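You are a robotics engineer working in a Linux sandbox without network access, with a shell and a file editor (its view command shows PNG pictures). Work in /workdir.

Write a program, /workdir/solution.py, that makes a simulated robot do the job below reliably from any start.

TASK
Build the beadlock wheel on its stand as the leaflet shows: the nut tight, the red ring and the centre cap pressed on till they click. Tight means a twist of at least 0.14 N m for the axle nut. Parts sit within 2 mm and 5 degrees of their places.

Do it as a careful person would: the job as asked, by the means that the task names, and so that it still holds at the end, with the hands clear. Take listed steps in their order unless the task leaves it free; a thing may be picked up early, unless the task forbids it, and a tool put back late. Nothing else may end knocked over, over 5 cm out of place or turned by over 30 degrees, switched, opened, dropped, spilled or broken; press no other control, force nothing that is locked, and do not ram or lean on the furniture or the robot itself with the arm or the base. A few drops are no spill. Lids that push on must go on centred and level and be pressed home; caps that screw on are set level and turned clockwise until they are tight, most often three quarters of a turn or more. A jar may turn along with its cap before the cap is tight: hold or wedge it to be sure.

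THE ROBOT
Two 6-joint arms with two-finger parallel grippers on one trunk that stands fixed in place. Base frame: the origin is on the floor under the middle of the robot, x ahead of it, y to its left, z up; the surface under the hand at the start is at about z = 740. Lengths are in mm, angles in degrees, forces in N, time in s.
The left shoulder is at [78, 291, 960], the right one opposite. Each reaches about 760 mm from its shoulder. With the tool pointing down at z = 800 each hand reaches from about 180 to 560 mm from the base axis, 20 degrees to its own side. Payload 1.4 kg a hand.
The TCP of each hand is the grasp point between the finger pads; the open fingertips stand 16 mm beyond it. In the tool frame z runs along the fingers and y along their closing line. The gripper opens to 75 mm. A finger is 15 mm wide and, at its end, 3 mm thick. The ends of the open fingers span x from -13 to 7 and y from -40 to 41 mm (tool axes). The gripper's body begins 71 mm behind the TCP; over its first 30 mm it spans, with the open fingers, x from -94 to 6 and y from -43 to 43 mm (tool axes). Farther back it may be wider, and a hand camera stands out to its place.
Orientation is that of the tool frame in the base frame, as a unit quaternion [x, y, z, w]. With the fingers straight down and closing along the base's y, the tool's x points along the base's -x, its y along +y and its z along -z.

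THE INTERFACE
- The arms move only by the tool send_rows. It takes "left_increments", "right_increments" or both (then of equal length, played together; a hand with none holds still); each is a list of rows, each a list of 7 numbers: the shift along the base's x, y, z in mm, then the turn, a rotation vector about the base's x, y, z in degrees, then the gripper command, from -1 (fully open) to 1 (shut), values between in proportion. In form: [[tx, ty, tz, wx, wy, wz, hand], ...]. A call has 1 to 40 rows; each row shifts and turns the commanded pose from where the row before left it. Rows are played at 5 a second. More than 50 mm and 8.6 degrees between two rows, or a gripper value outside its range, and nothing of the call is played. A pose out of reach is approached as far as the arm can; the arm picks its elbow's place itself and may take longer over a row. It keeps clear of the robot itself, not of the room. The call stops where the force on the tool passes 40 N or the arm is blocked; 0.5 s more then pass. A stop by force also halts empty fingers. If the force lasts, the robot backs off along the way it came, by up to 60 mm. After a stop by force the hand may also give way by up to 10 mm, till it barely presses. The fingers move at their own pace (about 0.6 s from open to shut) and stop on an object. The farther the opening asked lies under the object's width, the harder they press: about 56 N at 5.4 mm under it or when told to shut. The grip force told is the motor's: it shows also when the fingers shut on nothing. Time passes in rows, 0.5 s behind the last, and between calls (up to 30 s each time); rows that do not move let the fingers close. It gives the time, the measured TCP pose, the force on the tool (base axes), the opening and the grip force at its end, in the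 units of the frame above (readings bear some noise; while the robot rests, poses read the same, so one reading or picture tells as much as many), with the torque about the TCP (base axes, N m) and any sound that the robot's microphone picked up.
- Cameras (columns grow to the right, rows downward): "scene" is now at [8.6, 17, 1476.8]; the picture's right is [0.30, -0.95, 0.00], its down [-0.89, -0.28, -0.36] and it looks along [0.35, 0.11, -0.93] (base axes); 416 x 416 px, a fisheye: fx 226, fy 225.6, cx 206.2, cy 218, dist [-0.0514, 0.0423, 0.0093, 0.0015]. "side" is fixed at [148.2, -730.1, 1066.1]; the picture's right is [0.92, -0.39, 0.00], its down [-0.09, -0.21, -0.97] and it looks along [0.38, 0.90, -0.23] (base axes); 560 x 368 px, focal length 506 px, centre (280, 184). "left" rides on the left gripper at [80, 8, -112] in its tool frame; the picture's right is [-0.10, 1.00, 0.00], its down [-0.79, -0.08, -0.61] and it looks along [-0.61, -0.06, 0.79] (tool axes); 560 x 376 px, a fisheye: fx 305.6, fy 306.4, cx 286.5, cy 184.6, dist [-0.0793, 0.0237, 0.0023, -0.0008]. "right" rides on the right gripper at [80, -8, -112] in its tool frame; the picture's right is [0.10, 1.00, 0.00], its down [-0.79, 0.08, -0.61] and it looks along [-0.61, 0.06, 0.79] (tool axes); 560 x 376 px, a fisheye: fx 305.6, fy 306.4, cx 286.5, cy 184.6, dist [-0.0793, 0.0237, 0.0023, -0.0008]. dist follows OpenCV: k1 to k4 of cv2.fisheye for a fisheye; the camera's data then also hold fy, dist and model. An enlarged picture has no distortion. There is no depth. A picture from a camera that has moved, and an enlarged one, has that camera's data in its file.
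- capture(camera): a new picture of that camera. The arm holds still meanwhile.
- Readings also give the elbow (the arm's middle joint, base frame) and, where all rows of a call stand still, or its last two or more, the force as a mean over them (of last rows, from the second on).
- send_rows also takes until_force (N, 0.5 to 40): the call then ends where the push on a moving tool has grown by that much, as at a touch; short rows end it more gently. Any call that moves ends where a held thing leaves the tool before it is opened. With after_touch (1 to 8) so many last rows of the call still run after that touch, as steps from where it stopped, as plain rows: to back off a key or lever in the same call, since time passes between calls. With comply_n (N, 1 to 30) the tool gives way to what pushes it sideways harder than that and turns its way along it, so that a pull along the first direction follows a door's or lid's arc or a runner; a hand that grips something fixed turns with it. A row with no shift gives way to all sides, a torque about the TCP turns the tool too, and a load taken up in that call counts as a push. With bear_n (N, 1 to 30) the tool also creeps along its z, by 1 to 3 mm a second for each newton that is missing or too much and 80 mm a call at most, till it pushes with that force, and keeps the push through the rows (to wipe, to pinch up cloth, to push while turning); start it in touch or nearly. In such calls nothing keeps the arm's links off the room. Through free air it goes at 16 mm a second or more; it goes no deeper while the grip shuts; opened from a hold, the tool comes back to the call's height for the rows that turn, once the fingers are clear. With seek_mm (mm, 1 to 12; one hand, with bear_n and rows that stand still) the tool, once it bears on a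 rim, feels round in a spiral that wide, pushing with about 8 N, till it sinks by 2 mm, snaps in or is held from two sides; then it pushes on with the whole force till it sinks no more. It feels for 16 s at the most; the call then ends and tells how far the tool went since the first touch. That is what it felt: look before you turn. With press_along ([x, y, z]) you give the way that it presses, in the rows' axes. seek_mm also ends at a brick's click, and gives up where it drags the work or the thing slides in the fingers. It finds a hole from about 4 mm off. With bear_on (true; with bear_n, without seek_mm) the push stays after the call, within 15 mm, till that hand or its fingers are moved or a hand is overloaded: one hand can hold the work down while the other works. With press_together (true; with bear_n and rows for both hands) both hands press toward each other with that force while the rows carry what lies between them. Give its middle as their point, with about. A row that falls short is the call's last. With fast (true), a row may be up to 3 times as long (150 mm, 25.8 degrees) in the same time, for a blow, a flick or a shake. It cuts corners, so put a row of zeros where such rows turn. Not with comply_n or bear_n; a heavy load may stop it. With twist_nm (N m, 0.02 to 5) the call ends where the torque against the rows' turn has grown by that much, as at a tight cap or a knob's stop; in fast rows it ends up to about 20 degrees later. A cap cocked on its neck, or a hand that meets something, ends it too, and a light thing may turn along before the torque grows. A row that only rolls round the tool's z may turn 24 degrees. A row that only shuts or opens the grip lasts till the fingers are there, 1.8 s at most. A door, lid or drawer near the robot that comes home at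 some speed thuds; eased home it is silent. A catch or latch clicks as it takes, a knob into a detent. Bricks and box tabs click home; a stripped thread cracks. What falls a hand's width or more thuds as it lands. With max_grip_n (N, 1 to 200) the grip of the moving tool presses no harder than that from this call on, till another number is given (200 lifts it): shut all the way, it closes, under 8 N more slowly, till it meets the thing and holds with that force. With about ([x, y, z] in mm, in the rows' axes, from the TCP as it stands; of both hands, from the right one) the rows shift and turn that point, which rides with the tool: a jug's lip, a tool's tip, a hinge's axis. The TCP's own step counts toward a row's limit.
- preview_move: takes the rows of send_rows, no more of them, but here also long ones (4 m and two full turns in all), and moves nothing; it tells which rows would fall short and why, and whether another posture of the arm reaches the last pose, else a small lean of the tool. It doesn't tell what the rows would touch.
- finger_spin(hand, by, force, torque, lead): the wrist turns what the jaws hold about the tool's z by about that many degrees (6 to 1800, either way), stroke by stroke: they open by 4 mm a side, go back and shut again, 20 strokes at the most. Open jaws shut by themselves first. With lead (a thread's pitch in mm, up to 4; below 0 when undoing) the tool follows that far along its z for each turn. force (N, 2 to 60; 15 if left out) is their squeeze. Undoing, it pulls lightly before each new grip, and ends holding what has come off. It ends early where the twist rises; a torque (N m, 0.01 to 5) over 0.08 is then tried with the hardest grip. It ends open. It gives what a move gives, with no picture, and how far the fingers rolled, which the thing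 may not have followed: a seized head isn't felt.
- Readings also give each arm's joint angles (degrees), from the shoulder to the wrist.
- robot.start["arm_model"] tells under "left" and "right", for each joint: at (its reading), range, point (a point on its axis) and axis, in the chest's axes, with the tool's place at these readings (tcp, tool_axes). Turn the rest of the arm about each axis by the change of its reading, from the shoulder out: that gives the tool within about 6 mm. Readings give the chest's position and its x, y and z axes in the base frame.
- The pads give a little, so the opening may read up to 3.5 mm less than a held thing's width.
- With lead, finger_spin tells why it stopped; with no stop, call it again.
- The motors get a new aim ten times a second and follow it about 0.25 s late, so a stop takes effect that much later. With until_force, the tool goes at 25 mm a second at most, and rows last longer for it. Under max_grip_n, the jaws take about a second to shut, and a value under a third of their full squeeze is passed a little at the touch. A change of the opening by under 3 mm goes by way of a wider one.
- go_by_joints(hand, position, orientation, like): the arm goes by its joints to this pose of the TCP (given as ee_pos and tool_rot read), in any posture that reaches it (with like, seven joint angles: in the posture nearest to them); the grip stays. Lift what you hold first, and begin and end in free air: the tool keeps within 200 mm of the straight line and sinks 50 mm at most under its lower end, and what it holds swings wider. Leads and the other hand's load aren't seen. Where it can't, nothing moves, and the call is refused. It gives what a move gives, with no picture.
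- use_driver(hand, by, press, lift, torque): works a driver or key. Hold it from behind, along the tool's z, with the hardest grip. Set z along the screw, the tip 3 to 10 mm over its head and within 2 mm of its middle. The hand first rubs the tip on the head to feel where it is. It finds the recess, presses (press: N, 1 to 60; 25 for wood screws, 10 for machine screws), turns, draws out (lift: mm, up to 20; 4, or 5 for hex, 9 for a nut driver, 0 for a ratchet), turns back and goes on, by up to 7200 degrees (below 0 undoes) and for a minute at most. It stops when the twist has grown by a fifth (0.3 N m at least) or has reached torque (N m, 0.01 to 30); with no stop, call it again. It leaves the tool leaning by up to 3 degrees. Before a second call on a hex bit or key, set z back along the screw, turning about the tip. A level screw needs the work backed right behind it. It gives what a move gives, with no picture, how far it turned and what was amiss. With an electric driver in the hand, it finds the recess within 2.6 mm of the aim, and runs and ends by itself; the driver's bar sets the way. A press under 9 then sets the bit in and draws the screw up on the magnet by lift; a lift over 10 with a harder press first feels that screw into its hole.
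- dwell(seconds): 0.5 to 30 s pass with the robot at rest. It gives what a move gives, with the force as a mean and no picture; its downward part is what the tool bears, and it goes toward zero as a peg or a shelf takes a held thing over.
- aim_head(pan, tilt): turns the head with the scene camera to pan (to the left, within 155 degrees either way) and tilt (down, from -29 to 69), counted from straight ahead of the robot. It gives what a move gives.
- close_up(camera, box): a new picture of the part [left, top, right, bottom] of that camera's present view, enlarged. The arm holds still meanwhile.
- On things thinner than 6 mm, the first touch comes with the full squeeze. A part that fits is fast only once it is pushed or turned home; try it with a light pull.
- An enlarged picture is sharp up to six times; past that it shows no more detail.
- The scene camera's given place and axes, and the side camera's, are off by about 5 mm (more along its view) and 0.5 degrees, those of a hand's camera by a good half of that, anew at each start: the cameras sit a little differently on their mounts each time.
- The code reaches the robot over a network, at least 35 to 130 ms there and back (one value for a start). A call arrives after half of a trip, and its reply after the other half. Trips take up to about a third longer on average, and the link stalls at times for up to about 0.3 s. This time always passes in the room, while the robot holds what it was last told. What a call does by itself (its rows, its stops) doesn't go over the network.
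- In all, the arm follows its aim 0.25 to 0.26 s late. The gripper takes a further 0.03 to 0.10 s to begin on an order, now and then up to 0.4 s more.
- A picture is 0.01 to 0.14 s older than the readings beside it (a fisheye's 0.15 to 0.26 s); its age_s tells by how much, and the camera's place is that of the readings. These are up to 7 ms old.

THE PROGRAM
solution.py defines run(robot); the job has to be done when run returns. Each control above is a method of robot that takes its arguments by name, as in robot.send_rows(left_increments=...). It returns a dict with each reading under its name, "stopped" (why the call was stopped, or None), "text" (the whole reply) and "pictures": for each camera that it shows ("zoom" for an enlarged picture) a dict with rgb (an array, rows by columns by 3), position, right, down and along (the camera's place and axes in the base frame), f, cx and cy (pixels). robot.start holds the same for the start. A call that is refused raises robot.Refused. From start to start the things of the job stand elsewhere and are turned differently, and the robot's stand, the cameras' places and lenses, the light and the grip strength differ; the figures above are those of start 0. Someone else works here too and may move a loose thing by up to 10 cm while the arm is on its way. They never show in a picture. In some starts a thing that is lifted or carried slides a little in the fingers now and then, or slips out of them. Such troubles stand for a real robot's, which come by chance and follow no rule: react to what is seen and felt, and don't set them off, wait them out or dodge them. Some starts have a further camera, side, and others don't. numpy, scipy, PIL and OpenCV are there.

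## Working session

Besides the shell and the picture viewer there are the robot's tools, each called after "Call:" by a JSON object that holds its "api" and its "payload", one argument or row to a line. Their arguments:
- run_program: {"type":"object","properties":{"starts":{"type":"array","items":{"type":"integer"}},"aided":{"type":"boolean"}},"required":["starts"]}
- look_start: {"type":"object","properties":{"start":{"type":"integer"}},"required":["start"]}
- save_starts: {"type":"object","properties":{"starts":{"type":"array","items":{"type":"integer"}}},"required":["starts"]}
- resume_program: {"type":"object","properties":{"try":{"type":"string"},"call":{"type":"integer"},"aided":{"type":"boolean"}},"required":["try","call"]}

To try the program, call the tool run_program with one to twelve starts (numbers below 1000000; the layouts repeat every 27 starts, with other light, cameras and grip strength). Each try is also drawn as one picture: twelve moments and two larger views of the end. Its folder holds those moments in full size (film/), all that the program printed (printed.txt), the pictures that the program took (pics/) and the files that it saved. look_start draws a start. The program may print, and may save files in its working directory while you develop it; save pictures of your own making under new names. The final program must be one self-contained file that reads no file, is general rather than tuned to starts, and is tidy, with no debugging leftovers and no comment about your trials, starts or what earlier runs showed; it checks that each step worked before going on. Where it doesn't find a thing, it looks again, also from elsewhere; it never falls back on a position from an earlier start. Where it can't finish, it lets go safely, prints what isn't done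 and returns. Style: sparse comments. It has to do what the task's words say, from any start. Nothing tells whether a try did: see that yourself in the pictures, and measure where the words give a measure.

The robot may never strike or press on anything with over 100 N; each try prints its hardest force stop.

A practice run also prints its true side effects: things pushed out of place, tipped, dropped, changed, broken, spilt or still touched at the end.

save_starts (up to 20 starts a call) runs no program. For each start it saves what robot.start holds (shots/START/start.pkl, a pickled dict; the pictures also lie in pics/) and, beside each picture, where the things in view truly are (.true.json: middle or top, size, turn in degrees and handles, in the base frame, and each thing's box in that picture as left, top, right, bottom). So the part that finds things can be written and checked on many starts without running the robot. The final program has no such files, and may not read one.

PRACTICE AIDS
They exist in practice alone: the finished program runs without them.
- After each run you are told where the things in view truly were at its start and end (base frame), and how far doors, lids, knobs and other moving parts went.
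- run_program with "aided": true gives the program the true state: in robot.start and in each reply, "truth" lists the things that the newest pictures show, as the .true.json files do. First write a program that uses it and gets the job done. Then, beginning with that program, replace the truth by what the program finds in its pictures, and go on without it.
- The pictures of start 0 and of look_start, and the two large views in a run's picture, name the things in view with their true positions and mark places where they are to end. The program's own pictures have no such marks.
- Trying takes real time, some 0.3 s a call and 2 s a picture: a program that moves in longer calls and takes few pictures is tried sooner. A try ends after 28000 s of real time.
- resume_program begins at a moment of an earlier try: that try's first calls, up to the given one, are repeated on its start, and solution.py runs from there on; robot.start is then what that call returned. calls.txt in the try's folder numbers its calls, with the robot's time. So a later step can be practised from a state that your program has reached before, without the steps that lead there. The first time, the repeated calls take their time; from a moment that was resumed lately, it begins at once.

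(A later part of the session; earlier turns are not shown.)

```bash
cd /workdir; cat job.py
```

```text
class Step:
    """A part, the grip on it, its foot's heights over the table (at first touch, when let go, when home), and the
    fingers' opening for pushing on it."""

    def __init__(self, shape, grip, mouth, let_go, seat, push=None):
        self.shape, self.grip, self.mouth, self.let_go, self.seat, self.push = shape, grip, mouth, let_go, seat, push
        self.name = NAMES[shape]


STEPS = [Step(HUB, Pinch(14, 32, 17, 27), 73, 25.5, 25.5),
         Step(BACK, Pinch(56, 72, 0, 2, feel=True), 50, 17.5, 17.5),
         Step(TYRE, WallPinch(), 23.5, 19.5, 19.5, push=66),
         Step(BRASS, Pinch(50.7, 66, 17, 21.5), 59.5, 47, 30, push=44),
         Step(FRONT, Pinch(43.4, 49, 21, 23, feel=True), 54.5, 43.5, 43.5),
         Step(NUT, Pinch(20, 36, 5.5, 9), 73, 67.5, 61.3),
         Step(RING, Pinch(58, 72, 0, 2.5, feel=True), 67.5, 64, 64, push=48),
         Step(CAP, Pinch(19, 36, 3, 6), 78.5, 73, 73, push=0)]
THREAD_PITCH, TIGHT, AMPLE_TWIST = 1.0, 0.14, 0.24
PECKS = [(0, 0), (0, 0), (1.2, 0), (-1.2, 0), (0, 1.2), (0, -1.2), (2.4, 0), (-2.4, 0)]


class Job:
    def __init__(self, robot):
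        self.robot, self.room = robot, Room()
        self.eyes = Eyes(robot, self.room)
        self.arms = [Arm(robot, "left"), Arm(robot, "right")]
        self.working, self.seen_stand, self.hex_yaw = None, None, None
        self.failed, self.taken_by, self.fast, self.pushes = [], None, False, 0

    def park(self, arm, wider=0):
        if arm.tool.p[2] < TRAVEL - 10:
            arm.move(aloft(arm.tool), hold=0)
        arm.swing(arm.joints(Pose([215, (325 + wider) * arm.sign, 990], tool_axes(wider * arm.sign, 0))))

    def travel(self, arm, goal):
        way, stopped = arm.tool.to(goal), None
        if np.linalg.norm(way[:2]) > 25 or np.linalg.norm(way[3:]) > 12:
            q = posture(arm, aloft(goal))[0]
            if q is None:
                raise Trouble("a pose is out of the %s arm's reach" % arm.side)
            if arm.tool.p[2] < TRAVEL - 10:
                arm.move(aloft(arm.tool), hold=0)
            stopped = arm.swing(q, 0)
        if stopped or arm.move(goal, hold=2):
            raise Trouble("the %s arm was stopped on its way" % arm.side)

    def use(self, arm):
        """Clears the table for an arm and, the first time, finds how its hand and camera truly stand."""
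        if self.working not in (None, arm):
            self.park(self.working)
        self.working, stand = arm, self.room.stand.p
        for back, aside in ((0, 0), (60, 0), (30, 25), (30, -25)):
            if arm in self.eyes.anchored:
                return
            out = np.r_[(stand - arm.kin.pts[0])[:2], 0]
            point = stand - unit(out) * (max(np.linalg.norm(out) - 500, 0) + back) + 140 * UP
            arm.open_to(75, 0)
            self.travel(arm, Pose(point, tool_axes(arm.bearing(stand) + aside, 20)))
            if self.eyes.fit_fingers(arm):
                self.eyes.anchor(arm)
        if arm not in self.eyes.anchored:
            raise Trouble("the %s hand's camera did not find the stand" % arm.side)

    def landing(self, arm, step, held):
        yaw = self.hex_yaw if step.shape in (BACK, FRONT) else None
        return best_landing(arm, self.room, held, step.grip.opening, self.room.stand.at([0, 0, step.let_go]), yaw)

    def plan(self, step):
        """The arm, heading and lean to take a part with, and a spot to shift it to if that grip can't mount it."""
        room, shape, grip = self.room, step.shape, step.grip

        def direct(place):
            return best_grip(self.arms, room, shape, grip, grip.mounting, place,
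                             lambda arm, held: self.landing(arm, step, held)[0] + 0.7 * (arm is not self.working), self.failed)

        cost, *way = direct(room.places[shape])
        note("plan", cost, way[0] and way[0].side, np.array(way[1:]))
        if cost < 14:
            return (*way, None)
        for arm in sorted(self.arms, key=lambda arm: np.linalg.norm(arm.kin.pts[0] - room.places[shape].p)):
            for spot in room.free_spots(shape, arm)[:12:2]:
                shifted, *first = best_grip([arm], room, shape, grip, grip.leans, room.places[shape],
                                            lambda arm, held: best_landing(arm, room, held, grip.opening, spot)[0], self.failed)
                if shifted < np.inf and direct(Pose(spot))[0] < min(cost, 14):
                    note("relay", shifted, arm.side, first[1:], spot)
                    return (*first, spot)
        if cost == np.inf:
            raise NoGrip("neither arm can take the " + step.name)
        return (*way, None)

    def sight(self, arm, shape, reach):
        """Looks at a part from where the hand stands. Tells whether it lies within `reach` of its known place."""
        self.eyes.fix(arm)
        place = self.eyes.locate(arm, shape, self.room.places[shape], reach)
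        if place is None:
            self.find(shape, self.room.places[shape].p)
        else:
            self.room.places[shape] = place
        return place is not None

    def viewpoint(self, point):
        """An arm and a pose from which its camera looks down on a point of the table."""
        ways = []
        for arm, (lean, ahead) in itertools.product(self.arms, {10: 55, 0: 25, 20: 90, 30: 140, -20: -30}.items()):
            heading = arm.bearing(point)
            tool = Pose(point + turn([0, 0, heading]) @ [-ahead, 0, 150], tool_axes(heading, lean))
            ways.append((pose_cost(arm, self.room, tool, 75, ()) + abs(lean - 5) / 10 + 3 * (arm is not self.working), arm, tool))
        cost, arm, tool = min(ways, key=lambda way: way[0])
        return (arm, tool) if cost < np.inf else (None, None)

    def find(self, shape, near):
        """Searches the table for a part with the hand cameras, nearest places first."""
        room = self.room
        room.places.pop(shape, None)
        points = room.layout.at([(x, y, 0) for x in (-170, -40, 90) for y in range(-260, 261, 130)])
        points = [near * [1, 1, 0] + TABLE * UP] + sorted(points, key=lambda point: np.linalg.norm(point - near))
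        while points:
            first, *points = points
            arm, tool = self.viewpoint(first)
            if arm is None:
                continue
            self.use(arm)
            arm.open_to(75, 0)
            self.travel(arm, tool)
            self.eyes.fix(arm)
            for point in [first] + [point for point in points if self.eyes.sees(arm, point)]:
                place = self.eyes.look_round(arm, shape, point)
                if place is not None:
                    room.places[shape] = place
                    return
            points = [point for point in points if not self.eyes.sees(arm, point)]
        raise Trouble("the %s is nowhere to be seen" % NAMES[shape])

    def fetch(self, step):
        """Takes a part in a grip that can mount it, and gives the arm."""
        shape, grip, seen_by = step.shape, step.grip, None
        for _ in range(10):
            arm, heading, lean, spot = self.plan(step)
            self.taken_by = arm, heading, lean
            self.use(arm)
            arm.open_to(grip.opening, 0)
            self.travel(arm, grip.tool(self.room.places[shape].p, heading, lean).shifted(UP * (62 - grip.low)))
            if arm is not seen_by:
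                seen_by = arm if self.sight(arm, shape, 20) else None
                continue
            seen_by = None
            if self.grasp(arm, step, heading, lean):
                if spot is None:
                    return arm
                self.set_down(arm, step, spot)
        raise Trouble("the %s could not be taken" % step.name)

    def grasp(self, arm, step, heading, lean):
        room, shape, grip = self.room, step.shape, step.grip
        above = shape.height - grip.low + 8
        goal = grip.tool(room.places[shape].p, heading, lean)
        for _ in range(4):
            if arm.hover(goal, above, grip.slope(goal)):
                raise Trouble("the %s arm was stopped over the %s" % (arm.side, step.name))
            if not self.sight(arm, shape, 6):
                return False
            if shape is HUB:
                heading += sixths(room.places[shape].yaw - heading)
            goal = grip.tool(room.places[shape].p, heading, lean)
            note("above", arm.tool.to(goal.shifted(arm.slope * above)), arm.astray(goal, above))
            if arm.astray(goal, above) < 2.5:
                break
        arm.sink(goal, 1.5 * grip.feel)
        note("down", arm.tool.to(goal), arm.force)
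        arm.relax()
        arm.open_to(0, 4)
        note("gap", arm.gap, grip.width, arm.tool.to(goal), arm.force)
        if abs(arm.gap + 1 - grip.width) > (4 if shape is TYRE else 2.5):
            self.failed.append(self.taken_by)
            arm.open_to(grip.opening, 4)
            return False
        self.eyes.in_grip(arm, shape, room.places[shape])
        del room.places[shape]
        arm.span = arm.gap
        arm.rise(40, hold=2)
        middle = (arm.tool @ arm.taken).at([0, 0, shape.height / 2])
        self.eyes.in_hand(self.eyes.snap(arm, middle, 2 * min(shape.radius, 40) + 50), arm, settled=False)
        return True

    def let_go(self, arm, step):
        arm.relax()
        arm.holding = []
        arm.open_to(min(arm.gap + 1 + min(12, step.grip.opening - arm.gap), 75), 4)
        arm.move(arm.tool.shifted(-25 * arm.tool.R[:, 2] if step.shape is TYRE else 12 * UP), 4, 0)
        arm.move(aloft(arm.tool).shifted(-UP * 15), 15, 2)

    def set_down(self, arm, step, spot):
        held = arm.holding[0][1]
        cost, yaw = best_landing(arm, self.room, held, step.grip.opening, spot)
        if cost == np.inf:
            raise Trouble("the %s can't be put down" % step.name)
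        place = Pose(spot, turn([0, 0, yaw]))
        self.travel(arm, (place @ held.inv()).shifted(UP * 15))
        self.eyes.fix(arm)
        arm.move((place @ held.inv()).shifted(-UP), 4)
        arm.press(3)
        now = arm.tool @ held
        self.room.places[step.shape] = Pose([*now.p[:2], TABLE], turn([0, 0, now.yaw]))
        self.let_go(arm, step)

    def look(self, arm):
        """Looks at the stand, and gives the pose of the held part over it."""
        self.seen_stand = self.eyes.at_stand(arm) or self.eyes.at_stand(arm)
        if self.seen_stand is None:
            raise StandLost("the stand is not where it was")
        return self.seen_stand.inv() @ arm.tool @ arm.holding[0][1] if arm.holding else None

    def over(self, arm, yaw, point):
        return Pose(self.seen_stand.at(point), turn([0, 0, yaw])) @ arm.holding[0][1].inv()

    def line_up(self, arm, yaw, point):
        """Rehearses the dive to a point, stopping short of it, till the part is seen to come down true."""
        for _ in range(3):
            arm.hover(self.over(arm, yaw, point), 7)
            seen = self.look(arm)
            note(" rehearse", seen.p - point - 7 * UP, seen.tilt)
            if np.linalg.norm((seen.p - point)[:2]) < 1.1 and seen.tilt < 2.5:
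                break

    def enter(self, arm, step):
        """Brings the held part down past the point where it first meets the stack."""
        cost, yaw = self.landing(arm, step, arm.holding[0][1])
        if cost == np.inf:
            raise Trouble("the %s can't be mounted from this grip" % step.name)
        self.seen_stand = self.room.stand
        self.travel(arm, self.over(arm, yaw, [0, 0, 92]))
        self.look(arm)
        outward = self.room.stand.R.T @ turn([0, 0, arm.bearing(self.room.stand.p)])
        for peck in PECKS:
            point = outward @ [*peck, step.mouth - 3]
            self.line_up(arm, yaw, point)
            arm.sink(self.over(arm, yaw, point), 1)
            if "snap" in arm.heard:
                return yaw
            seen = self.look(arm)
            note(" try", seen.p, seen.tilt, arm.force, arm.heard)
            if seen.p[2] > step.mouth - 1.5:
                arm.wiggle(1.5, 3 * step.shape.sixfold)
                seen = self.look(arm)
                note(" wiggle", seen.p, seen.tilt, arm.force, arm.heard)
            if seen.p[2] < step.mouth - 1.5 and step.mouth - step.let_go < 8:
                return yaw
            if step.mouth - 6 < seen.p[2] < step.mouth - 1.5:
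                arm.move(self.over(arm, yaw, [0, 0, step.mouth - 9]), 3, 2)
                seen = self.look(arm)
                note(" deeper", seen.p, seen.tilt, arm.force, arm.heard)
            if seen.p[2] <= step.mouth - 6:
                return yaw
            if step.shape is not TYRE and 1.2 < abs(seen.p[2] - step.mouth) < 6:
                self.eyes.felt_at(arm, step.mouth - seen.p[2])
        raise Trouble("the %s would not go on" % step.name)

    def mount(self, arm, step):
        """Puts the held part on the stack and lets go. Gives its yaw."""
        arm.heard = ""
        yaw = self.enter(arm, step)
        if step.shape in (RING, CAP):
            self.fast = self.click_home(arm)
        elif step.shape is NUT:
            arm.press(4)
        else:
            arm.move(self.over(arm, yaw, [0, 0, step.let_go]), 5)
            note("lowered", arm.force)
            if step.let_go == step.seat:
                self.press_home(arm, step)
        self.let_go(arm, step)
        return yaw

    def press_home(self, arm, step):
        for force in (5, 7, 10):
            arm.press(force)
            seen = self.look(arm)
            note("pressed", seen.p, seen.tilt, arm.force)
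            if seen.p[2] < step.seat + 2:
                return
            arm.wiggle(1.5, 3 * step.shape.sixfold)

    def clicks(self, arm, forces):
        for force in forces:
            if "snap" not in arm.heard:
                arm.press(force)
                note("press", force, arm.force, arm.heard)
        return "snap" in arm.heard

    def holds(self, arm):
        """Tries the gripped part with a light pull."""
        arm.relax()
        start = arm.tool
        for height in (4, 7, 9):
            arm.move(start.shifted(UP * height), 3, 2)
            note("pull", arm.tool.p[2] - start.p[2], arm.force)
            if arm.tool.p[2] > start.p[2] + 4.5:
                arm.move(start, 3)
                return False
        return True

    def click_home(self, arm):
        """Presses the gripped part on. A click can go unheard, so a pull settles the doubt."""
        for forces in ((4, 9, 14, 19), (10, 17, 23)):
            if self.clicks(arm, forces) or self.holds(arm):
                return True
            arm.press(5)
            arm.wiggle()
        return "snap" in arm.heard

    def on_stack(self, arm, step, yaw=0.0):
        """The pose over the stand of a part that sits on the stack, or None."""
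        room, shape = self.room, step.shape
        room.built.append((shape, Pose([0, 0, step.seat], turn([0, 0, yaw - room.stand.yaw]))))
        try:
            self.look(arm)
        finally:
            room.built.pop()
        stand = self.seen_stand
        pic = self.eyes.snap(arm, stand.at([0, 0, step.seat + shape.height - 5]), 110)
        stack = [(part, stand @ room.stand.inv() @ pose) for part, pose in room.stacked()]
        fits = []
        for z in np.arange(step.seat, step.mouth + 9, 3):
            pose = Pose(stand.at([0, 0, z]), turn([0, 0, yaw]))
            if shape.sixfold and fits:
                pose = best_yaw(pic, shape, pose, stack)
            fits.append(refine(pic, shape, pose, [0.5, 0.5, 2, 1.5, 1.5, 10], stack, widths=COARSE_TO_FINE))
            if fits[-1][1] > 0.58:
                break
        note("on stack", np.array([(stand.local(pose.p)[2], score) for pose, score in fits]).T)
        pose, score = max(fits, key=lambda fit: fit[1] + 0.05 * (fit is fits[0]))
        note("placed", stand.local(pose.p), pose.yaw - yaw, pose.tilt, score)
        show("placed", pic, [(shape, pose)], stack)
        if shape is HUB:
            self.hex_yaw = pose.yaw
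        if shape is BRASS:
            others = [body for body in stack if body[0] is not HUB] + [(shape, pose)]
            hub = best_yaw(pic, HUB, stand @ room.built[0][1], others)
            hub, sure = refine(pic, HUB, hub, [0.5, 0.5, 1, 0.3, 0.3, 5], others)
            self.hex_yaw = hub.yaw if sure > 0.35 else self.hex_yaw
            note("hub", stand.local(hub.p), hub.yaw, sure)
        return stand.inv() @ pose if score > 0.35 else None

    def push(self, step, seen):
        """Pushes a part on the stack home with the fingertips, where it stands highest."""
        tips = Pinch(0, step.push, 0, 1.5)
        top = Pose(self.room.stand.at([0, 0, seen.p[2] + step.shape.height]))
        high = self.room.stand.R @ -seen.R[:, 2]
        across = np.degrees(np.arctan2(high[1], high[0])) + 90

        def cost(way):
            arm, heading, lean = way[1:]
            return (way[0] + 0.7 * (arm is not self.working) + abs(np.sin(np.radians(heading - across))) * seen.tilt
                    + pose_cost(arm, self.room, tips.tool(top.p, heading, lean), step.push, (AXLE,)))

        _, arm, heading, lean = min(grips(self.arms, step.shape, {10: 0, 20: 1, 0: 1, 30: 3}, top), key=cost)
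        self.use(arm)
        arm.open_to(step.push, 0)
        self.travel(arm, tips.tool(top.p + 25 * UP, heading, lean))
        for _ in range(2):
            self.look(arm)
            goal = tips.tool(self.seen_stand.at(top.p - self.room.stand.p), heading, lean)
            arm.hover(goal, 8)
        arm.heard = ""
        arm.sink(goal, 2)
        if step.shape in (RING, CAP):
            self.pushes += 1
            self.fast |= self.clicks(arm, (4, 9, 14, 19, 23)) or self.pushes > 1
        else:
            arm.press(6)
            arm.press(10)
        arm.relax()
        arm.move(aloft(arm.tool).shifted(-UP * 15), 10)
        arm.open_to(step.grip.opening)

    def sweep(self, step):
        """The arm and the lean that can turn the nut farthest at a stroke, and the stroke's first and last headings."""
        foot, ways = self.room.stand.at([0, 0, step.seat]), []
        for arm, (lean, cost) in itertools.product(self.arms, {10: 0, 20: 10, 0: 20, 30: 40}.items()):
            headings = arm.bearing(foot) + np.arange(100, -101, -10)
            free = [pose_cost(arm, self.room, step.grip.tool(foot, heading, lean), 30, (AXLE,)) < 9.5 for heading in headings]
            for ok, run in itertools.groupby(zip(free, headings), key=lambda pair: pair[0]):
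                span = [heading for _, heading in run]
                if ok and len(span) > 4:
                    ways.append((span[0] - span[-1] - cost - 40 * (arm is not self.working), arm, lean, span[0], span[-1]))
        if not ways:
            raise Trouble("neither arm can turn the nut")
        return max(ways, key=lambda way: way[0])[1:]

    def arc(self, arm, step, lean, z, first, last, stride):
        """Joint angles for the hand as it turns round the axle."""
        path = []
        for heading in np.linspace(first, last, int(np.ceil(abs(last - first) / stride)) + 1)[1:]:
            path.append(arm.joints(step.grip.tool(self.seen_stand.at([0, 0, z]), heading, lean), path[-1] if path else None))
        return path

    def stroke(self, arm, step, lean, z, first, last, squeeze, stride):
        """Grips the nut, and gives the aims that turn it while bearing on it lightly."""
        arm.move(step.grip.tool(self.seen_stand.at([0, 0, z]), first, lean), hold=0)
        arm.open_to(0, 5, max_grip_n=squeeze)
        push = arm.give(-UP * 3)
        return [aim + push for aim in arm.leads(self.arc(arm, step, lean, z - 0.5, first, last, stride))]

    def back_stroke(self, arm, step, lean, z, first, last):
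        arm.open_to(30, 2)
        arm.send(arm.leads(self.arc(arm, step, lean, z, last, first, 16)), 2, fast=True)

    def screw(self, step, z):
        """Runs the nut down with a light grip, which slips before it can do harm, and then tightens it."""
        arm, lean, first, last = self.sweep(step)
        note("sweep", arm.side, lean, first - last)
        self.use(arm)
        arm.open_to(30, 0)
        self.travel(arm, step.grip.tool(self.room.stand.at([0, 0, z + 25]), first, lean))
        self.look(arm)
        arm.hover(step.grip.tool(self.seen_stand.at([0, 0, z]), first, lean), 8)
        self.look(arm)
        arm.sink(step.grip.tool(self.seen_stand.at([0, 0, z]), first, lean))
        advance, idle, running = THREAD_PITCH * (first - last) / 360, 0, []
        while z > step.seat + 0.7:
            before = z
            for _ in range(int(np.clip((z - step.seat) / advance, 1, 5))):
                arm.send(self.stroke(arm, step, lean, z, first, last, 14, 12), 3, fast=True)
                note("stroke", z, arm.gap, arm.force, arm.torque, arm.aim - arm.q)
                running.append(arm.twist)
                z -= advance
                self.back_stroke(arm, step, lean, z, first, last)
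            z = self.nut_height(arm, z, before)
            idle = idle + 1 if z > before - 0.2 else 0
            if idle and z < step.seat + 1.5:
                break
            if idle > 1:
                raise Trouble("the nut does not run down its thread")
        self.tighten(arm, step, lean, first, last, max(np.median(running or [0.13]), 0.08))
        self.let_go(arm, step)

    def tighten(self, arm, step, lean, first, last, friction):
        """Turns on with the full grip, a little at a time, till the twist beyond the wrist's friction is ample."""
        most = 0.0
        for _ in range(int(900 / (first - last)) + 1):
            aims = self.stroke(arm, step, lean, step.seat + 0.2, first, last, 200, 6)
            while aims:
                count = 3 if most < TIGHT else 2
                arm.send(aims[:count], 3)
                aims, most = aims[count:], max(most, arm.twist - friction)
                note("twist", arm.torque, arm.gap, (arm.aim - arm.q)[5], arm.heard, arm.twist - friction)
                if most > AMPLE_TWIST:
                    return
            arm.relax()
            self.back_stroke(arm, step, lean, step.seat, first, last)
        if most < 1.3 * TIGHT:
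            raise Trouble("the nut would not tighten")

    def nut_height(self, arm, low, high):
        self.look(arm)
        stand = self.seen_stand
        pic = self.eyes.snap(arm, stand.at([0, 0, low + 10]), 60)
        stack = [(part, stand @ at) for part, at in self.room.built]
        pose, score = max((refine(pic, NUT, Pose(stand.at([0, 0, z])), [0.4, 0.4, 2, 0.5, 0.5, 0], stack, widths=COARSE_TO_FINE)
                           for z in (low - 1.5, low, high)), key=lambda fit: fit[1])
        note("  nut", stand.local(pose.p), score)
        show("nut", pic, [(NUT, pose)], stack)
        if score < 0.3:
            raise Trouble("the nut is not seen on the axle")
        return stand.local(pose.p)[2]

    def finish(self, step, seen):
        """Brings a part that sits on the stack home. Tells whether it is."""
        shape = step.shape
        if shape is NUT and seen.p[2] < step.let_go + 2 and seen.tilt < 5:
            self.screw(step, seen.p[2])
            return True
        home = seen.p[2] < step.seat + 2 and seen.tilt < 3
        if home and (self.fast or shape not in (RING, CAP)):
            return True
        if step.push is not None and seen.p[2] < (step.let_go if shape is BRASS else step.mouth + 3):
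            self.push(step, seen)
        else:
            self.room.places[shape] = self.room.stand @ Pose(seen.p, turn([0, 0, seen.yaw]))
        return False

    def recover(self, step, mishap):
        """Frees the hand after a mishap. Gives where the part was last."""
        arm, room = self.working, self.room
        last = (arm.tool @ arm.holding[0][1]).p if arm.holding else room.places.get(step.shape, room.stand).p
        note("RECOVER", last, arm.gap)
        self.fast |= "snap" in arm.heard
        if self.taken_by and not isinstance(mishap, Slipped):
            self.failed.append(self.taken_by)
        if arm.holding and not isinstance(mishap, Slipped):
            self.put_aside(arm, step)
        else:
            arm.holding = []
            arm.open_to(max(step.grip.opening, arm.gap), max_grip_n=200)
            arm.move(aloft(arm.tool), 10)
        if isinstance(mishap, StandLost):
            self.face_stand()
            self.eyes.find_stand(self.working)
        if isinstance(mishap, NoGrip):
            self.find(step.shape, last)
        return last

    def put_aside(self, arm, step):
        arm.relax()
        arm.move(aloft(arm.tool), 8)
        spots = [(best_landing(arm, self.room, arm.holding[0][1], step.grip.opening, spot)[0] + 0.1 * i, spot)
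                 for i, spot in enumerate(self.room.free_spots(step.shape, arm)[:20])]
        if not spots:
            raise Trouble("there is no room to put the %s down" % step.name)
        self.set_down(arm, step, min(spots, key=lambda spot: spot[0])[1])

    def face_stand(self):
        arm, tool = self.viewpoint(self.room.stand.p)
        self.use(arm)
        arm.open_to(75, 0)
        self.travel(arm, tool)

    def build(self, step):
        """Gets one part home, whatever state a mishap has left it in."""
        room, shape = self.room, step.shape
        self.failed, self.taken_by, self.fast, self.pushes = [], None, False, 0
        for arm in self.arms:
            arm.heard = ""
        last, yaw, mishap = room.stand.p, 0.0, None
        for _ in range(8):
            try:
                if mishap:
                    trouble, mishap = mishap, None
                    last = self.recover(step, trouble)
                    if shape not in room.places and np.linalg.norm((last - room.stand.p)[:2]) < 70:
                        self.face_stand()
                if shape in room.places:
                    yaw, last = self.mount(self.fetch(step), step), room.stand.p
                seen = self.on_stack(self.working, step, yaw) if np.linalg.norm((last - room.stand.p)[:2]) < 70 else None
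                if seen is None:
                    self.find(shape, last)
                elif self.finish(step, seen):
                    room.built.append((shape, Pose([0, 0, step.seat], turn([0, 0, seen.yaw]))))
                    return
            except (Trouble, self.robot.Refused) as trouble:
                note("MISHAP", repr(trouble))
                mishap = trouble
        raise mishap or Trouble("the %s would not go home" % step.name)

    def begin(self):
        for pan, wider in ((10, 0), (25, 14), (-10, 14)):
            for arm in self.arms:
                self.park(arm, wider)
            if self.eyes.survey(pan):
                break
        else:
            raise Trouble("the stand is nowhere to be seen")
        for arm in sorted(self.arms, key=lambda arm: np.linalg.norm(arm.kin.pts[0] - self.room.stand.p)):
            with contextlib.suppress(Trouble):
                self.use(arm)
        for step in STEPS:
            if step.shape not in self.room.places:
                self.find(step.shape, self.room.stand.p)

    def leave(self):
        """Puts down what a hand still holds, and takes the hands away."""
        arm = self.working
        if arm is None:
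            return
        if arm.holding:
            try:
                self.put_aside(arm, next(step for step in STEPS if step.shape is arm.holding[0][0]))
            except (Trouble, self.robot.Refused) as trouble:
                print("A part could not be put down:", trouble)
        arm.open_to(min(arm.gap + 10, 75))
        self.park(arm)


def run(robot):
    job, todo = Job(timed(robot)), list(STEPS)
    try:
        job.begin()
        while todo:
            note("=====", todo[0].name, robot.start["time"], timed.report())
            job.build(todo[0])
            todo.pop(0)
        print("The wheel is built.")
    except (Trouble, robot.Refused) as trouble:
        print("Not done: %s (%s)." % (", ".join(step.name for step in todo), trouble))
    job.leave()
    note("=====", timed.report())
```

```bash
cd /workdir; cat arm.py
```

```text
class Trouble(Exception):
    pass


class Slipped(Trouble):
    pass


class StandLost(Trouble):
    pass


class NoGrip(Trouble):
    pass


class Calibration:
    """Where the tool truly is at given joint readings: a Kalman filter on joint offsets, sag and a local rest."""

    DOUBT = np.r_[[2.0] * 6, 0, 0.6, 0.6, 2, 1.5, 0.8, 7, 7, 6, 0.5, 0.5, 0.5, [0.8] * 3, [0.35] * 3, [1.0] * 3, [0.2] * 3]

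    def __init__(self, kin):
        self.kin, self.x, self.P = kin, np.zeros(30), np.diag(self.DOUBT ** 2)
        self.last = None

    def nearness(self, tool):
        return 0.0 if self.last is None else np.exp(-np.linalg.norm(self.last.to(tool) * [1, 1, 1, 3, 3, 3]) / 250)

    def weights(self, q):
        tool, pts, axes = self.kin.forward(q)
        return tool, (np.cross((pts[3] + tool.p) / 2 - pts, -UP) * axes).sum(1) / 300, pts, axes

    def tool(self, q):
        told, load, _, _ = self.weights(q)
        tool = self.kin.forward(q + self.x[:6] + self.x[6:12] * load)[0]
        tool = tool.turned(self.x[15:18], np.array([400, 0, TABLE])).shifted(self.x[12:15])
        return (tool @ Pose(self.x[18:21], turn(self.x[21:24]))).plus(self.x[24:] * self.nearness(told))

    def joints(self, goal, q, rounds=6):
        aim = goal
        for _ in range(rounds):
            q = self.kin.inverse(aim.plus(self.tool(q).to(self.kin.forward(q)[0])) if aim is goal else aim, q)
            if q is None:
                return None
            miss = self.tool(q).to(goal)
            if np.abs(miss).max() < 0.04:
                break
            aim = self.kin.forward(q)[0].plus(miss)
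        return q

    def slopes(self, q, point):
        tool, load, pts, axes = self.weights(q)

        def spin(ways, centres):
            return np.c_[np.radians(np.cross(ways, point - centres)), ways].T

        def slide(ways):
            return np.c_[ways, np.zeros((3, 3))].T

        eye, joints = np.eye(3), spin(axes, pts)
        return np.hstack([joints, joints * load, slide(eye), spin(eye, np.array([400, 0, TABLE])),
                          slide(tool.R.T), spin(tool.R.T, tool.p), slide(eye), spin(eye, tool.p)])

    def come_to(self, q):
        told = self.kin.forward(q)[0]
        keep = np.r_[np.ones(24), np.full(6, 0.7 * self.nearness(told))]
        self.x, self.last = self.x * keep, told
        self.P = self.P * np.outer(keep, keep) + np.diag((1 - keep ** 2) * self.DOUBT ** 2)

    def spread(self, q, point):
        J = self.slopes(q, point)
        return J @ self.P @ J.T

    def learn(self, q, mount, seen, noise, gate=45):
        J = self.slopes(q, seen.p)
        S = J @ self.P @ J.T + noise
        gain, before = self.P @ J.T @ np.linalg.inv(S), self.x
        miss = (self.tool(q) @ mount).to(seen)
        if miss @ np.linalg.solve(S, miss) > gate:
            return False
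        for _ in range(3):
            self.x = before + gain @ ((self.tool(q) @ mount).to(seen) + J @ (self.x - before))
        self.P = self.P - gain @ J @ self.P
        return True


class Arm:
    """One arm, steered in joint space so that the lag that friction leaves in each joint can be made up for."""

    LAG = np.array([[-0.25, -1.55, -0.8, -0.7, -0.45, -0.45], [0.25, 1.2, 0.55, 0.55, 0.45, 0.45]])
    RUN_UP = np.array([0.45, 0.8, 0.9, 0.9, 0.9, 1.0])
    STIFFNESS = np.array([80, 80, 80, 40, 10, 10])

    def __init__(self, robot, side):
        start = robot.start
        self.robot, self.side, self.sign = robot, side, 1 if side == "left" else -1
        self.kin = Kinematics(start["arm_model"][side], np.array(start["chest position"], float))
        self.cal = Calibration(self.kin)
        self.grip, self.holding, self.taken, self.span, self.heard = -1.0, [], None, 0.0, ""
        self.read(start)
        self.sent, self.aim = self.told, self.q.copy()
        self.lag, self.rising, self.slope = self.LAG.copy(), np.ones(6, bool), UP
        self.lens = Cam(start["pictures"][side])
        self.nominal = self.mount = self.told.inv() @ self.lens.pose

    def read(self, reply):
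        s = self.side
        self.reply, self.gap = reply, reply[s + "_finger_gap"]
        self.heard += str(reply.get("heard", ""))
        self.torque = np.array(reply[s + "_torque"])
        self.told = Pose(reply[s + "_ee_pos"], Rot.from_quat(reply[s + "_tool_rot"]).as_matrix())
        q = np.array(reply[s + "_joint angles"], float)[[0, 1, 3, 4, 5, 6]]
        tool, pts, axes = self.kin.forward(q)
        weight = np.repeat([1 / 0.12, 1 / 0.08], 3)
        J = np.c_[np.radians(np.cross(axes, tool.p - pts)), axes].T * weight[:, None]
        self.q = q + np.linalg.solve(J.T @ J + np.eye(6) / 0.05 ** 2, J.T @ (tool.to(self.told) * weight))

    @property
    def tool(self):
        return self.cal.tool(self.q)

    @property
    def twist(self):
        """The torque against a clockwise turn, from the reading and from how far the last joint trails its aim."""
        return (self.torque[2] + self.STIFFNESS[5] * np.radians(abs(self.aim - self.q)[5])) / 2

    def bearing(self, point):
        return np.degrees(np.arctan2(point[1] - self.kin.pts[0, 1], point[0] - self.kin.pts[0, 0]))

    def joints(self, goal, q=None):
        q = self.cal.joints(goal, self.q if q is None else q)
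        if q is None:
            raise Trouble("a pose is out of the %s arm's reach" % self.side)
        return q

    def send(self, aims, hold=1, **options):
        """Plays joint aims as rows, which count in tenths. Gives why they ended early, if they did."""
        rows, pose, why = [], self.sent, None
        for aim in aims:
            goal = self.kin.forward(aim)[0]
            way = pose.to(goal)
            rows_long = max(np.linalg.norm(way[:3]) / 48, np.linalg.norm(way[3:]) / 8.3) / (3 if options.get("fast") else 1)
            for left in range(max(int(np.ceil(rows_long)), 1), 0, -1):
                step = np.round(pose.to(goal) / left, 1)
                rows.append([*step.tolist(), self.grip])
                pose = pose.plus(step)
        rows += [[0.0] * 6 + [self.grip]] * hold
        for i in range(0, len(rows), 40):
            self.read(self.robot.send_rows(**{self.side + "_increments": rows[i:i + 40]}, **options))
            why = self.reply["stopped"] or next((k for k in self.reply if "reach" in k), None)
            if why:
                note("STOPPED", why)
                self.take_stock()
                break
        else:
            self.sent, self.aim = pose, aims[-1] if len(aims) else self.aim
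        if self.holding and ("left the tool" in str(why) or self.gap < self.span - 6):
            raise Slipped("a part slipped out of the %s hand" % self.side)
        return why

    def take_stock(self):
        """After rows that ended early, makes the commanded pose the measured one."""
        self.sent, self.aim = self.told, self.q.copy()
        place, axes, angles = (self.reply[self.side + key] for key in ("_ee_pos", "_tool_rot", "_joint angles"))
        with contextlib.suppress(self.robot.Refused):
            self.read(self.robot.go_by_joints(hand=self.side, position=place, orientation=axes, like=angles))

    def leads(self, path):
        """Aims that carry each joint along a path against its friction."""
        aims, mark, lag = [], self.q, self.LAG.mean(0)
        for q in path:
            moves = np.abs(q - mark) > 0.12
            lag = np.where(moves, np.where(q > mark, self.LAG[1], self.LAG[0]), lag)
            mark = np.where(moves, q, mark)
            aims.append(q + lag)
        return aims

    def give(self, force, torque=(0, 0, 0)):
        """How far the aims must lie off the joints for the tool to bear with a force and a torque."""
        tool, pts, axes = self.kin.forward(self.q)
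        return np.degrees((np.cross(axes, tool.p - pts) @ force / 1000 + axes @ torque) / self.STIFFNESS)

    def line(self, goal, step=20.0, start=None, q=None):
        """Joint angles along the straight way to a pose, slowing toward its end."""
        start, path = start or self.tool, []
        way = start.to(goal)
        n = int(np.ceil(1.3 * max(np.linalg.norm(way[:3]) / step, np.linalg.norm(way[3:]) / 6, 0.5)))
        for t in np.arange(1, n + 1) / n:
            q = self.joints(start.plus(way * (t + 0.3 * np.sin(np.pi * t) * t)), q)
            path.append(q)
        return path

    def move(self, goal, step=20.0, hold=1):
        return self.send(self.leads(self.line(goal, step)), hold)

    def rise(self, by, step=20.0, hold=1):
        return self.move(self.tool.shifted(UP * by), step, hold)

    def fall(self, goal, top, bottom):
        """Joint angles from one height over a pose to another, with no joint turning back before the pose."""
        path, way = [], 2 * self.rising - 1
        for z in [*np.linspace(top, bottom, max(int(np.ceil((top - bottom) / 4)), 2) + 1), min(bottom, 5), 0]:
            path.append(self.joints(goal.shifted(self.slope * z), path[-1] if path else None))
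        return (np.minimum.accumulate((path * way)[::-1])[::-1] * way)[:-2]

    def hover(self, goal, height, slope=UP):
        """Comes down to a height over a pose with each joint running as it will to the end, and learns their lag."""
        q, self.slope = self.joints(goal), slope
        last = q - self.joints(goal.shifted(slope * 6), q)
        self.rising = np.where(np.abs(last) > 0.04, last > 0, self.rising)
        way, which = 2 * self.rising - 1, (self.rising.astype(int), np.arange(6))
        path = self.fall(goal, height + 14, height)
        path[:2] -= np.outer([1, 0.5], way * np.maximum(self.RUN_UP - way * (path[2] - path[0]), 0))
        why = self.send(self.leads(self.line(self.cal.tool(path[0]), 12)) + list(path[1:] + self.lag[which]), 2)
        if not why:
            note("    lag", self.aim - self.q - self.lag[which], way)
            self.lag[which] += 0.6 * (np.clip(self.aim - self.q, self.LAG[which] - 1, self.LAG[which] + 1) - self.lag[which])
        return why

    def astray(self, goal, height):
        """How far the tool is from where it should hover over a pose."""
        return np.linalg.norm(self.cal.tool(self.fall(goal, height + 14, height)[-1]).p - self.tool.p)

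    def sink(self, goal, press=0.0):
        """Goes on down from hovering."""
        aims = list(self.fall(goal, self.tool.p[2] - goal.p[2], 0)[1:] + self.lag[self.rising.astype(int), np.arange(6)])
        return self.send(aims + [aims[-1] + self.give(-UP * press)] * (press > 0), 2)

    def wiggle(self, size=1.0, roll=0.0):
        """Keeps bearing down while the wrist circles, so that a part finds its way in."""
        middle = np.r_[self.aim[:3], self.aim[3:] - self.lag[self.rising.astype(int), np.arange(6)][3:]]
        swings = [[0, 0, 0, (0.65 + 0.5 * s) * np.cos(a), (0.45 + 1.2 * s) * np.sin(a), roll * np.sin(a * 1.5)]
                  for a, s in zip(np.arange(12) * np.pi / 3, np.linspace(0.4, 1, 12) * size)]
        return self.send([*(middle + swings), middle, self.aim], 2)

    def swing(self, q_end, hold=1):
        """Goes by the joints, never lower than the straight way."""
        a, b = self.kin.forward(self.q)[0], self.kin.forward(q_end)[0]
        n = int(np.ceil(1.3 * max(np.linalg.norm(b.p - a.p) / 35, np.abs(q_end - self.q).max() / 6, 1)))
        path = []
        for t in np.arange(1, n + 1) / n:
            t += 0.3 * np.sin(np.pi * t) * t
            q = self.q + t * (q_end - self.q)
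            pose = self.kin.forward(q)[0]
            sag = a.p[2] + t * (b.p[2] - a.p[2]) - pose.p[2]
            raised = self.kin.inverse(pose.shifted(UP * sag), q) if sag > 1 else q
            path.append(q if raised is None else raised)
        return self.send(self.leads(path), hold)

    def press(self, force, rows=3):
        """Bears straight down from where the tool stands."""
        end = self.q + self.LAG.mean(0) + self.give(-UP * force) + np.sign(self.give(-UP)) * np.ptp(self.LAG, axis=0) * [0, 0.5, 0.3, 0, 0, 0]
        return self.send([self.aim + (end - self.aim) * t for t in np.arange(1, rows + 1) / rows], 2)

    def relax(self):
        return self.send([self.q + self.LAG.mean(0)])

    def open_to(self, gap, hold=2, **options):
        self.grip = float(np.clip(1 - gap / 37.6, -1, 1))
        self.send([], hold, **options)
```

```bash
cd /workdir; cat bench.py; cat dev.py lg.sh
```

```text
MAT_HUE = np.array([-0.11, 0, 0.07])


class Eyes:
    """Finds things with the hand cameras, which are placed in the room by the mat's grid."""

    def __init__(self, robot, room):
        self.robot, self.room = robot, room
        self.mat, self.anchored = None, []
        self.tints = dict.fromkeys(("scene", "left", "right"), np.zeros(3))

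    def enlarged(self, camera, u, v, half):
        reply = self.robot.close_up(camera=camera, box=[u - half, v - half, u + half, v + half])
        return Picture(reply["pictures"]["zoom"], self.tints[camera])

    def survey(self, pan):
        """Finds the stand and as many parts as it can with the head camera."""
        room, pics = self.room, []
        self.robot.aim_head(pan=pan, tilt=58)
        head = Picture(self.robot.capture(camera="scene")["pictures"]["scene"])
        grey_plate = np.array([(x, y, SHOULDER_PLATE[2]) for x in range(70, 141, 10) for y in range(-150, 151, 15)])
        self.tints["scene"] = head.balance(grey_plate, 0)
        for x, y in itertools.product((300, 600), (-290, -40, 210, 480)):
            u, v = (int(c) for c in np.clip(head.pixels([x, y, TABLE]), 50, len(head.rgb) - 50))
            pics.append(self.enlarged("scene", u, v, 50))
        heading = grid_heading(pics)
        stand, score = search(pics, STAND, np.array([450, 80, TABLE]), 480, yaws=(heading, heading + 90))
        note("survey", heading, stand and stand.p, stand and stand.yaw, score)
        if score < 0.3:
            return False
        room.layout = room.stand = self.mat = stand @ Pose([0, 0, 0], turn([0, 0, 180 * (stand.R[0, 0] < 0)]))
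        for shape in (RING, NUT, TYRE, BACK, FRONT, BRASS, CAP, HUB):
            pose, score = search(pics, shape, stand.p, 330, room)
            note("   ", pose and pose.p, score)
            if score > (0.3 if shape is HUB else 0.43):
                room.places[shape] = pose
        return True

    def snap(self, arm, point, size):
        """An enlarged hand picture, about `size` mm wide at a point."""
        cam = arm.lens.placed(arm.tool @ arm.mount)
        h, w = cam.rgb.shape[:2]
        half = int(np.clip(size / 2 * cam.f[0] / np.linalg.norm(point - cam.p), 47, h / 2 - 1))
        u, v = (int(c) for c in np.clip(cam.pixels(point), half, [w - half, h - half]))
        pic = self.enlarged(arm.side, u, v, half)
        pic.mount = arm.mount @ (arm.told @ arm.nominal).inv() @ pic.pose
        pic.mark_fingers(pic.mount, arm.gap)
        dump(pic, arm, self)
        return pic.placed(arm.tool @ pic.mount)

    def fit_fingers(self, arm):
        """Finds how the camera sits on the hand by the outline of the open fingers."""
        pic = self.snap(arm, arm.tool.p, 150)
        pic, pic.hand = pic.placed(pic.mount), None
        lines = [(FINGER_OUTLINE + [0, arm.gap / 2, 0]) * [1, side, 1] for side in (-1, 1)]
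        fingers = Shape([(0, 0), (1, 0), (1, 1)], [], marks=np.vstack([segment(a, b, 0.5) for c in lines for a, b in zip(c, c[1:])]))
        _, uv, normal = pic.visible(fingers, Pose([0, 0, 0]))
        px = pic.f[0] / 150
        fits = [refine(pic, fingers, Pose(pic.R @ np.r_[shift / px, 0]), [4, 4, 4, 0.2, 0.2, 0.2], widths=COARSE_TO_FINE)
                for shift, _ in pic.slides(uv, normal, 9 * px)]
        pose, score = max(fits, key=lambda fit: fit[1])
        note("fingers", pose.p, score)
        if score > 0.55:
            arm.mount = arm.mount.shifted(-pose.p)
        return score > 0.55

    def covered(self, pic, arm):
        """The pixels where known things hide the mat."""
        room, mask = self.room, pic.hand[2].copy()
        hulls = [room.stand.at(list(itertools.product((-59, 59), (-66, 66), (0, 13))))]
        bodies = [*room.places.items(), *room.stacked(), *[(shape, arm.tool @ pose) for shape, pose in arm.holding]]
        hulls += [pose.at(np.vstack([circle(shape.radius + 3, z, gap=20)[:, :3] for z in (0, shape.height)])) for shape, pose in bodies]
        for pts in hulls:
            if ((pts - pic.p) @ pic.R[:, 2]).min() > 10:
                cv2.fillConvexPoly(mask, cv2.convexHull(pic.pixels(pts).round().astype(np.int32)), 1)
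        return mask > 0

    def wide_views(self, arm):
        """Wide hand pictures: the middle of the view, then its sides, first the one toward the stand."""
        cam = arm.lens.placed(arm.tool @ arm.mount)
        middle, *sides = cam.p + 200 * cam.rays([(286, 130), (170, 130), (400, 130)])
        yield self.snap(arm, middle, 400)
        for point in sorted(sides, key=lambda point: np.linalg.norm(point - self.room.stand.p)):
            yield self.snap(arm, point, 150)

    def by_grid(self, pic, arm):
        found = grid_pose(pic, self.mat, self.covered(pic, arm))
        if found is None or np.trace(found[1][:3, :3]) > 2.0 ** 2:
            return None
        return found[0], found[1] + np.diag([0.1, 0.1, 0.1, 0.03, 0.03, 0.03]) ** 2

    def anchor(self, arm):
        """Ties an arm to the mat's squares by the stand."""
        room = self.room
        arm.cal.come_to(arm.q)
        round_stand = room.stand.at([(x, y, 0) for x in range(-120, 61, 10) for y in range(-120, 121, 10) if max(-x, abs(y)) > 75])
        for wide in self.wide_views(arm):
            self.tints[arm.side] = wide.balance(round_stand, MAT_HUE)
            found = self.by_grid(wide, arm)
            if not found:
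                continue
            seen, noise = found
            close = self.snap(arm, room.stand.at([0, 0, 25]), 230)
            close = close.placed(seen @ wide.pose.inv() @ close.pose)
            stand, score = find_upright(close, room.stack(), room.stand, 45, count=5)
            note("anchor", wide.pose.to(seen), stand.p - room.stand.p, stand.yaw, score)
            if score < 0.35:
                continue
            shift = (room.stand.p - stand.p) * [1, 1, 0]
            if self.anchored:
                shift = self.mat.R @ (np.round(shift @ self.mat.R / PITCH) * PITCH)
            else:
                self.mat = self.mat.shifted(shift)
            if arm.cal.learn(arm.q, wide.mount, seen.shifted(shift), noise):
                room.stand = stand.shifted(shift)
                self.anchored.append(arm)
                return True
        return False

    def learn_from(self, pic, arm):
        found = self.by_grid(pic, arm)
        if not found:
            return False
        seen, noise = found
        weight = np.linalg.inv(arm.cal.spread(arm.q, seen.p) + noise)
        options = [seen.shifted(self.mat.R @ [i * PITCH, j * PITCH, 0]) for i in (-1, 0, 1) for j in (-1, 0, 1)]
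        seen = min(options, key=lambda pose: pic.pose.to(pose) @ weight @ pic.pose.to(pose))
        note("   fix", pic.pose.to(seen), round(pic.pose.to(seen) @ weight @ pic.pose.to(seen)), np.sqrt(np.diag(noise)[:3]))
        return arm.cal.learn(arm.q, pic.mount, seen, noise)

    def fix(self, arm):
        """Finds where the hand truly is."""
        arm.cal.come_to(arm.q)
        for pic in self.wide_views(arm):
            self.learn_from(pic, arm)
            if arm.cal.spread(arm.q, arm.tool.p)[2, 2] < 0.4 ** 2:
                return
        note("WEAK FIX", arm.cal.spread(arm.q, arm.tool.p)[2, 2] ** .5)

    def locate(self, arm, shape, pose, reach):
        """The pose of an upright part on the table near where it is thought to be, or None."""
        pic = self.snap(arm, pose.at([0, 0, shape.height / 2]), 2 * (shape.radius + reach) + 16)
        others = [(other, at) for other, at in self.room.places.items() if other is not shape] + self.room.stacked()
        pose, score = find_upright(pic, shape, pose, reach, others)
        note("   locate", pose.p, pose.yaw, score, has_colour(pic, shape, pose))
        show("locate", pic, [(shape, pose)], others)
        return pose if score > 0.3 else None

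    def sees(self, arm, point):
        cam = arm.lens.placed(arm.tool @ arm.mount)
        u, v = cam.pixels(point)
        return 70 < u < 490 and 15 < v < 200 and np.linalg.norm(point - cam.p) < 1.9 * (cam.p[2] - TABLE)

    def look_round(self, arm, shape, point):
        """Searches the table round a point for a part."""
        pic = self.snap(arm, point, 190 + 2 * shape.radius)
        pose, score = search([pic], shape, point, 105, self.room)
        note("look round", point, None if pose is None else pose.p, score)
        return self.locate(arm, shape, pose, 8) if score > 0.3 else None

    def in_grip(self, arm, shape, pose):
        """Measures how a part that still stands on its ground lies between the shut fingers."""
        self.fix(arm)
        pic = self.snap(arm, pose.at([0, 0, shape.height / 2]), 2 * min(shape.radius, 40) + 50)
        across = arm.tool.R[:, 1]
        if shape is not TYRE:
            pose = pose.shifted(across * (across @ (arm.tool.p - pose.at([0, 0, shape.height / 2]))))
        seen, score = fit_near(pic, shape, [pose], pose, [2, 2, 0.02, 1, 1, 5] if shape is not TYRE else [3, 3, 2, 5, 5, 0], (), 4)
        note("   grip", pose.to(seen), score)
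        show("grip", pic, [(shape, seen)])
        arm.taken = arm.tool.inv() @ (seen if score > 0.3 else pose)
        arm.holding = [(shape, arm.taken)]

    def in_hand(self, pic, arm, others=(), settled=True):
        """Brings the pose of the held part in the tool's frame up to date. Gives the fit's score."""
        (shape, held), tool = arm.holding[0], pic.pose @ pic.mount.inv()
        pose, pinch = tool @ held, tool.at([0, 0, 9])
        best = fit_near(pic, shape, [pose], pose, [0.6, 0.4, 0.5, 0.8, 1.2, 1], others, 2, tool.R)
        if shape is TYRE:
            turns = [(a, b, 0) for a in range(-40, 41, 8) for b in (-8, 0, 8)] if not settled else [(4, 0, 0), (-4, 0, 0)]
        else:
            turns = [(0, b, 0) for b in ((-20, -10, 10, 20) if not settled else (-7, 7))]
        guesses = [pose] + [pose.turned(tool.R @ a, pinch) for a in turns]
        loose = fit_near(pic, shape, guesses, None, [4, 3, 4, 6, 6, 6] if shape is TYRE else [1, 1, 1, 2, 6, 6], others, 8, tool.R)
        note("   hand", held.to(tool.inv() @ best[0]), best[1], held.to(tool.inv() @ loose[0]), loose[1])
        turned = np.linalg.norm(best[0].to(loose[0])[3:])
        pose, score = loose if loose[1] > best[1] + 0.05 + min(0.015 * turned, 0.15) else best
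        if shape is not TYRE:
            # One picture tells little of depth, so the gripped spot is taken to slide straight down only.
            first = tool @ arm.taken
            spot = [0, 0, np.clip(first.local(pinch)[2], 0, shape.height)]
            ray = pose.at(spot) - pic.p
            pose = pose.shifted(ray * ((first.at(spot) - pose.at(spot))[:2] @ ray[:2]) / (ray[:2] @ ray[:2]))
            note("      since grip", first.to(pose))
        show("held", pic, [(shape, pose)], others)
        if score > 0.25:
            arm.holding = [(shape, tool.inv() @ pose)]
        return score

    def felt_at(self, arm, higher):
        """Moves the held part's pose along the line of sight, where touch shows it to be higher than it seemed."""
        shape, held = arm.holding[0]
        ray = held.p - arm.mount.p
        shift = ray * higher / (arm.tool.R @ ray)[2]
        arm.taken, arm.holding = arm.taken.shifted(shift), [(shape, held.shifted(shift))]
        note("felt", shift)

    def at_stand(self, arm):
        """One look at the stand and at what the hand holds over it: the stand's pose as this arm sees it, or None."""
        room = self.room
        pic = self.snap(arm, room.stand.at([0, 0, 45]), 175)
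        arm.cal.come_to(arm.q)
        sure = self.learn_from(pic, arm)
        pic = pic.placed(arm.tool @ pic.mount)
        if arm.holding:
            self.in_hand(pic, arm, room.stacked())
        others = [(shape, arm.tool @ pose) for shape, pose in arm.holding]
        stack = room.stack()
        stand, score = fit_near(pic, stack, [room.stand], room.stand, [3, 3, 0.2, 0.05, 0.05, 1] if sure else [3, 3, 1, 0.2, 0.2, 1], others, 8)
        if sure:
            still = refine(pic, stack, room.stand, [0.2, 0.2, 0.1, 0.02, 0.02, 0.1], others, widths=COARSE_TO_FINE[2:])
            note("   still", room.stand.to(still[0]), still[1], room.stand.to(stand), score)
            if score < max(still[1] + 0.08, 0.35):
                stand, score = still
            else:
                room.stand = stand
        note("   stand", room.stand.to(stand), score, sure)
        show("stand", pic, [(stack, stand)], others)
        return stand if score > 0.25 else None

    def find_stand(self, arm):
        """Searches for the stand round its last place."""
        room = self.room
        self.fix(arm)
        pic = self.snap(arm, room.stand.p, 400)
        stack = room.stack()
        stand, score = max((find_upright(pic, stack, room.stand.turned([0, 0, yaw], room.stand.p), 115, room.places.items())
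                            for yaw in range(-60, 61, 12)), key=lambda fit: fit[1])
        note("find stand", room.stand.to(stand), score)
        if score > 0.3:
            room.stand = stand

PARTS={v:k for k,v in NAMES.items()}
np.set_printoptions(suppress=True,precision=2,linewidth=200)
def note(*a):
    with open('log.txt','a') as f: print(*[round(float(x),2) if isinstance(x,(float,np.floating)) else x for x in a],file=f)
log=note
def show(name,pic,items,others=(),size=560):
    im=(255*(pic.rgb/255.)**.6).astype(np.uint8)
    for s,p in items:
        for q in pic.visible(s,p,others)[1]: cv2.circle(im,(int(q[0]*16),int(q[1]*16)),10,(0,255,0),-1,cv2.LINE_AA,4)
    show.n=getattr(show,'n',0)+1
    cv2.imwrite('%02d_%s.png'%(show.n,name),im[:,:,::-1])
def cheat(robot,room,eyes):
    s=int(np.argmin(np.linalg.norm(np.array(LEFT)-robot.start['left_ee_pos'],axis=1)))
    for k,(x,y,a) in LAY[s].items():
        if k=='STAND': room.stand=Pose([x,y,TABLE],turn([0,0,a+90]))
        else: room.places[globals()[k]]=Pose([x,y,TABLE],turn([0,0,a]))
    eyes.mat=Pose(room.stand.p,room.stand.R)

def side(robot,name='side'):
    pass

def dump(pic,arm,eyes):
    import pickle
    def P(p): return None if p is None else (p.p,p.R)
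    N={v:k for k,v in PARTS.items()};r=eyes.room
    with open('dump.pkl','ab') as f: pickle.dump(dict(pose=P(arm.tool@pic.mount),mount=P(pic.mount),gap=arm.gap,side=arm.side,q=arm.q,t=arm.reply['time'],mat=P(eyes.mat),stand=P(r.stand),
      places={N[s]:P(p) for s,p in r.places.items()},built=[(N[s],P(p)) for s,p in r.built],holding=[(N[s],P(p)) for s,p in arm.holding],f=pic.f[0],c=pic.c),f)

import time as _time
class timed:
    T={};t0=_time.time();now=0
    def __init__(s,r): s.r=r
    def __getattr__(s,k):
        f=getattr(s.r,k)
        if k in('start','Refused'): return f
        def g(**kw):
            t=_time.time();x=f(**kw);e=timed.T.setdefault(k,[0,0]);e[0]+=1;e[1]+=_time.time()-t;timed.now=x.get('time',timed.now);timed.last=x
            if 'heard' in x: note('HEARD',x['heard'])
            return x
        return g
    @staticmethod
    def report(): return 'sim %.0f real %.0f cpu %.0f'%(timed.now,_time.time()-timed.t0,_time.process_time()),{k:(v[0],round(v[1])) for k,v in timed.T.items()}
Arm.force=property(lambda a:np.array(a.reply[a.side+'_contact_force']))
#!/bin/bash
grep -v "fix\|   stand\|   hand\|still\|since\|  lag\|locate" runs/$1*/log.txt -h | cut -c1-${2:-230}
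```

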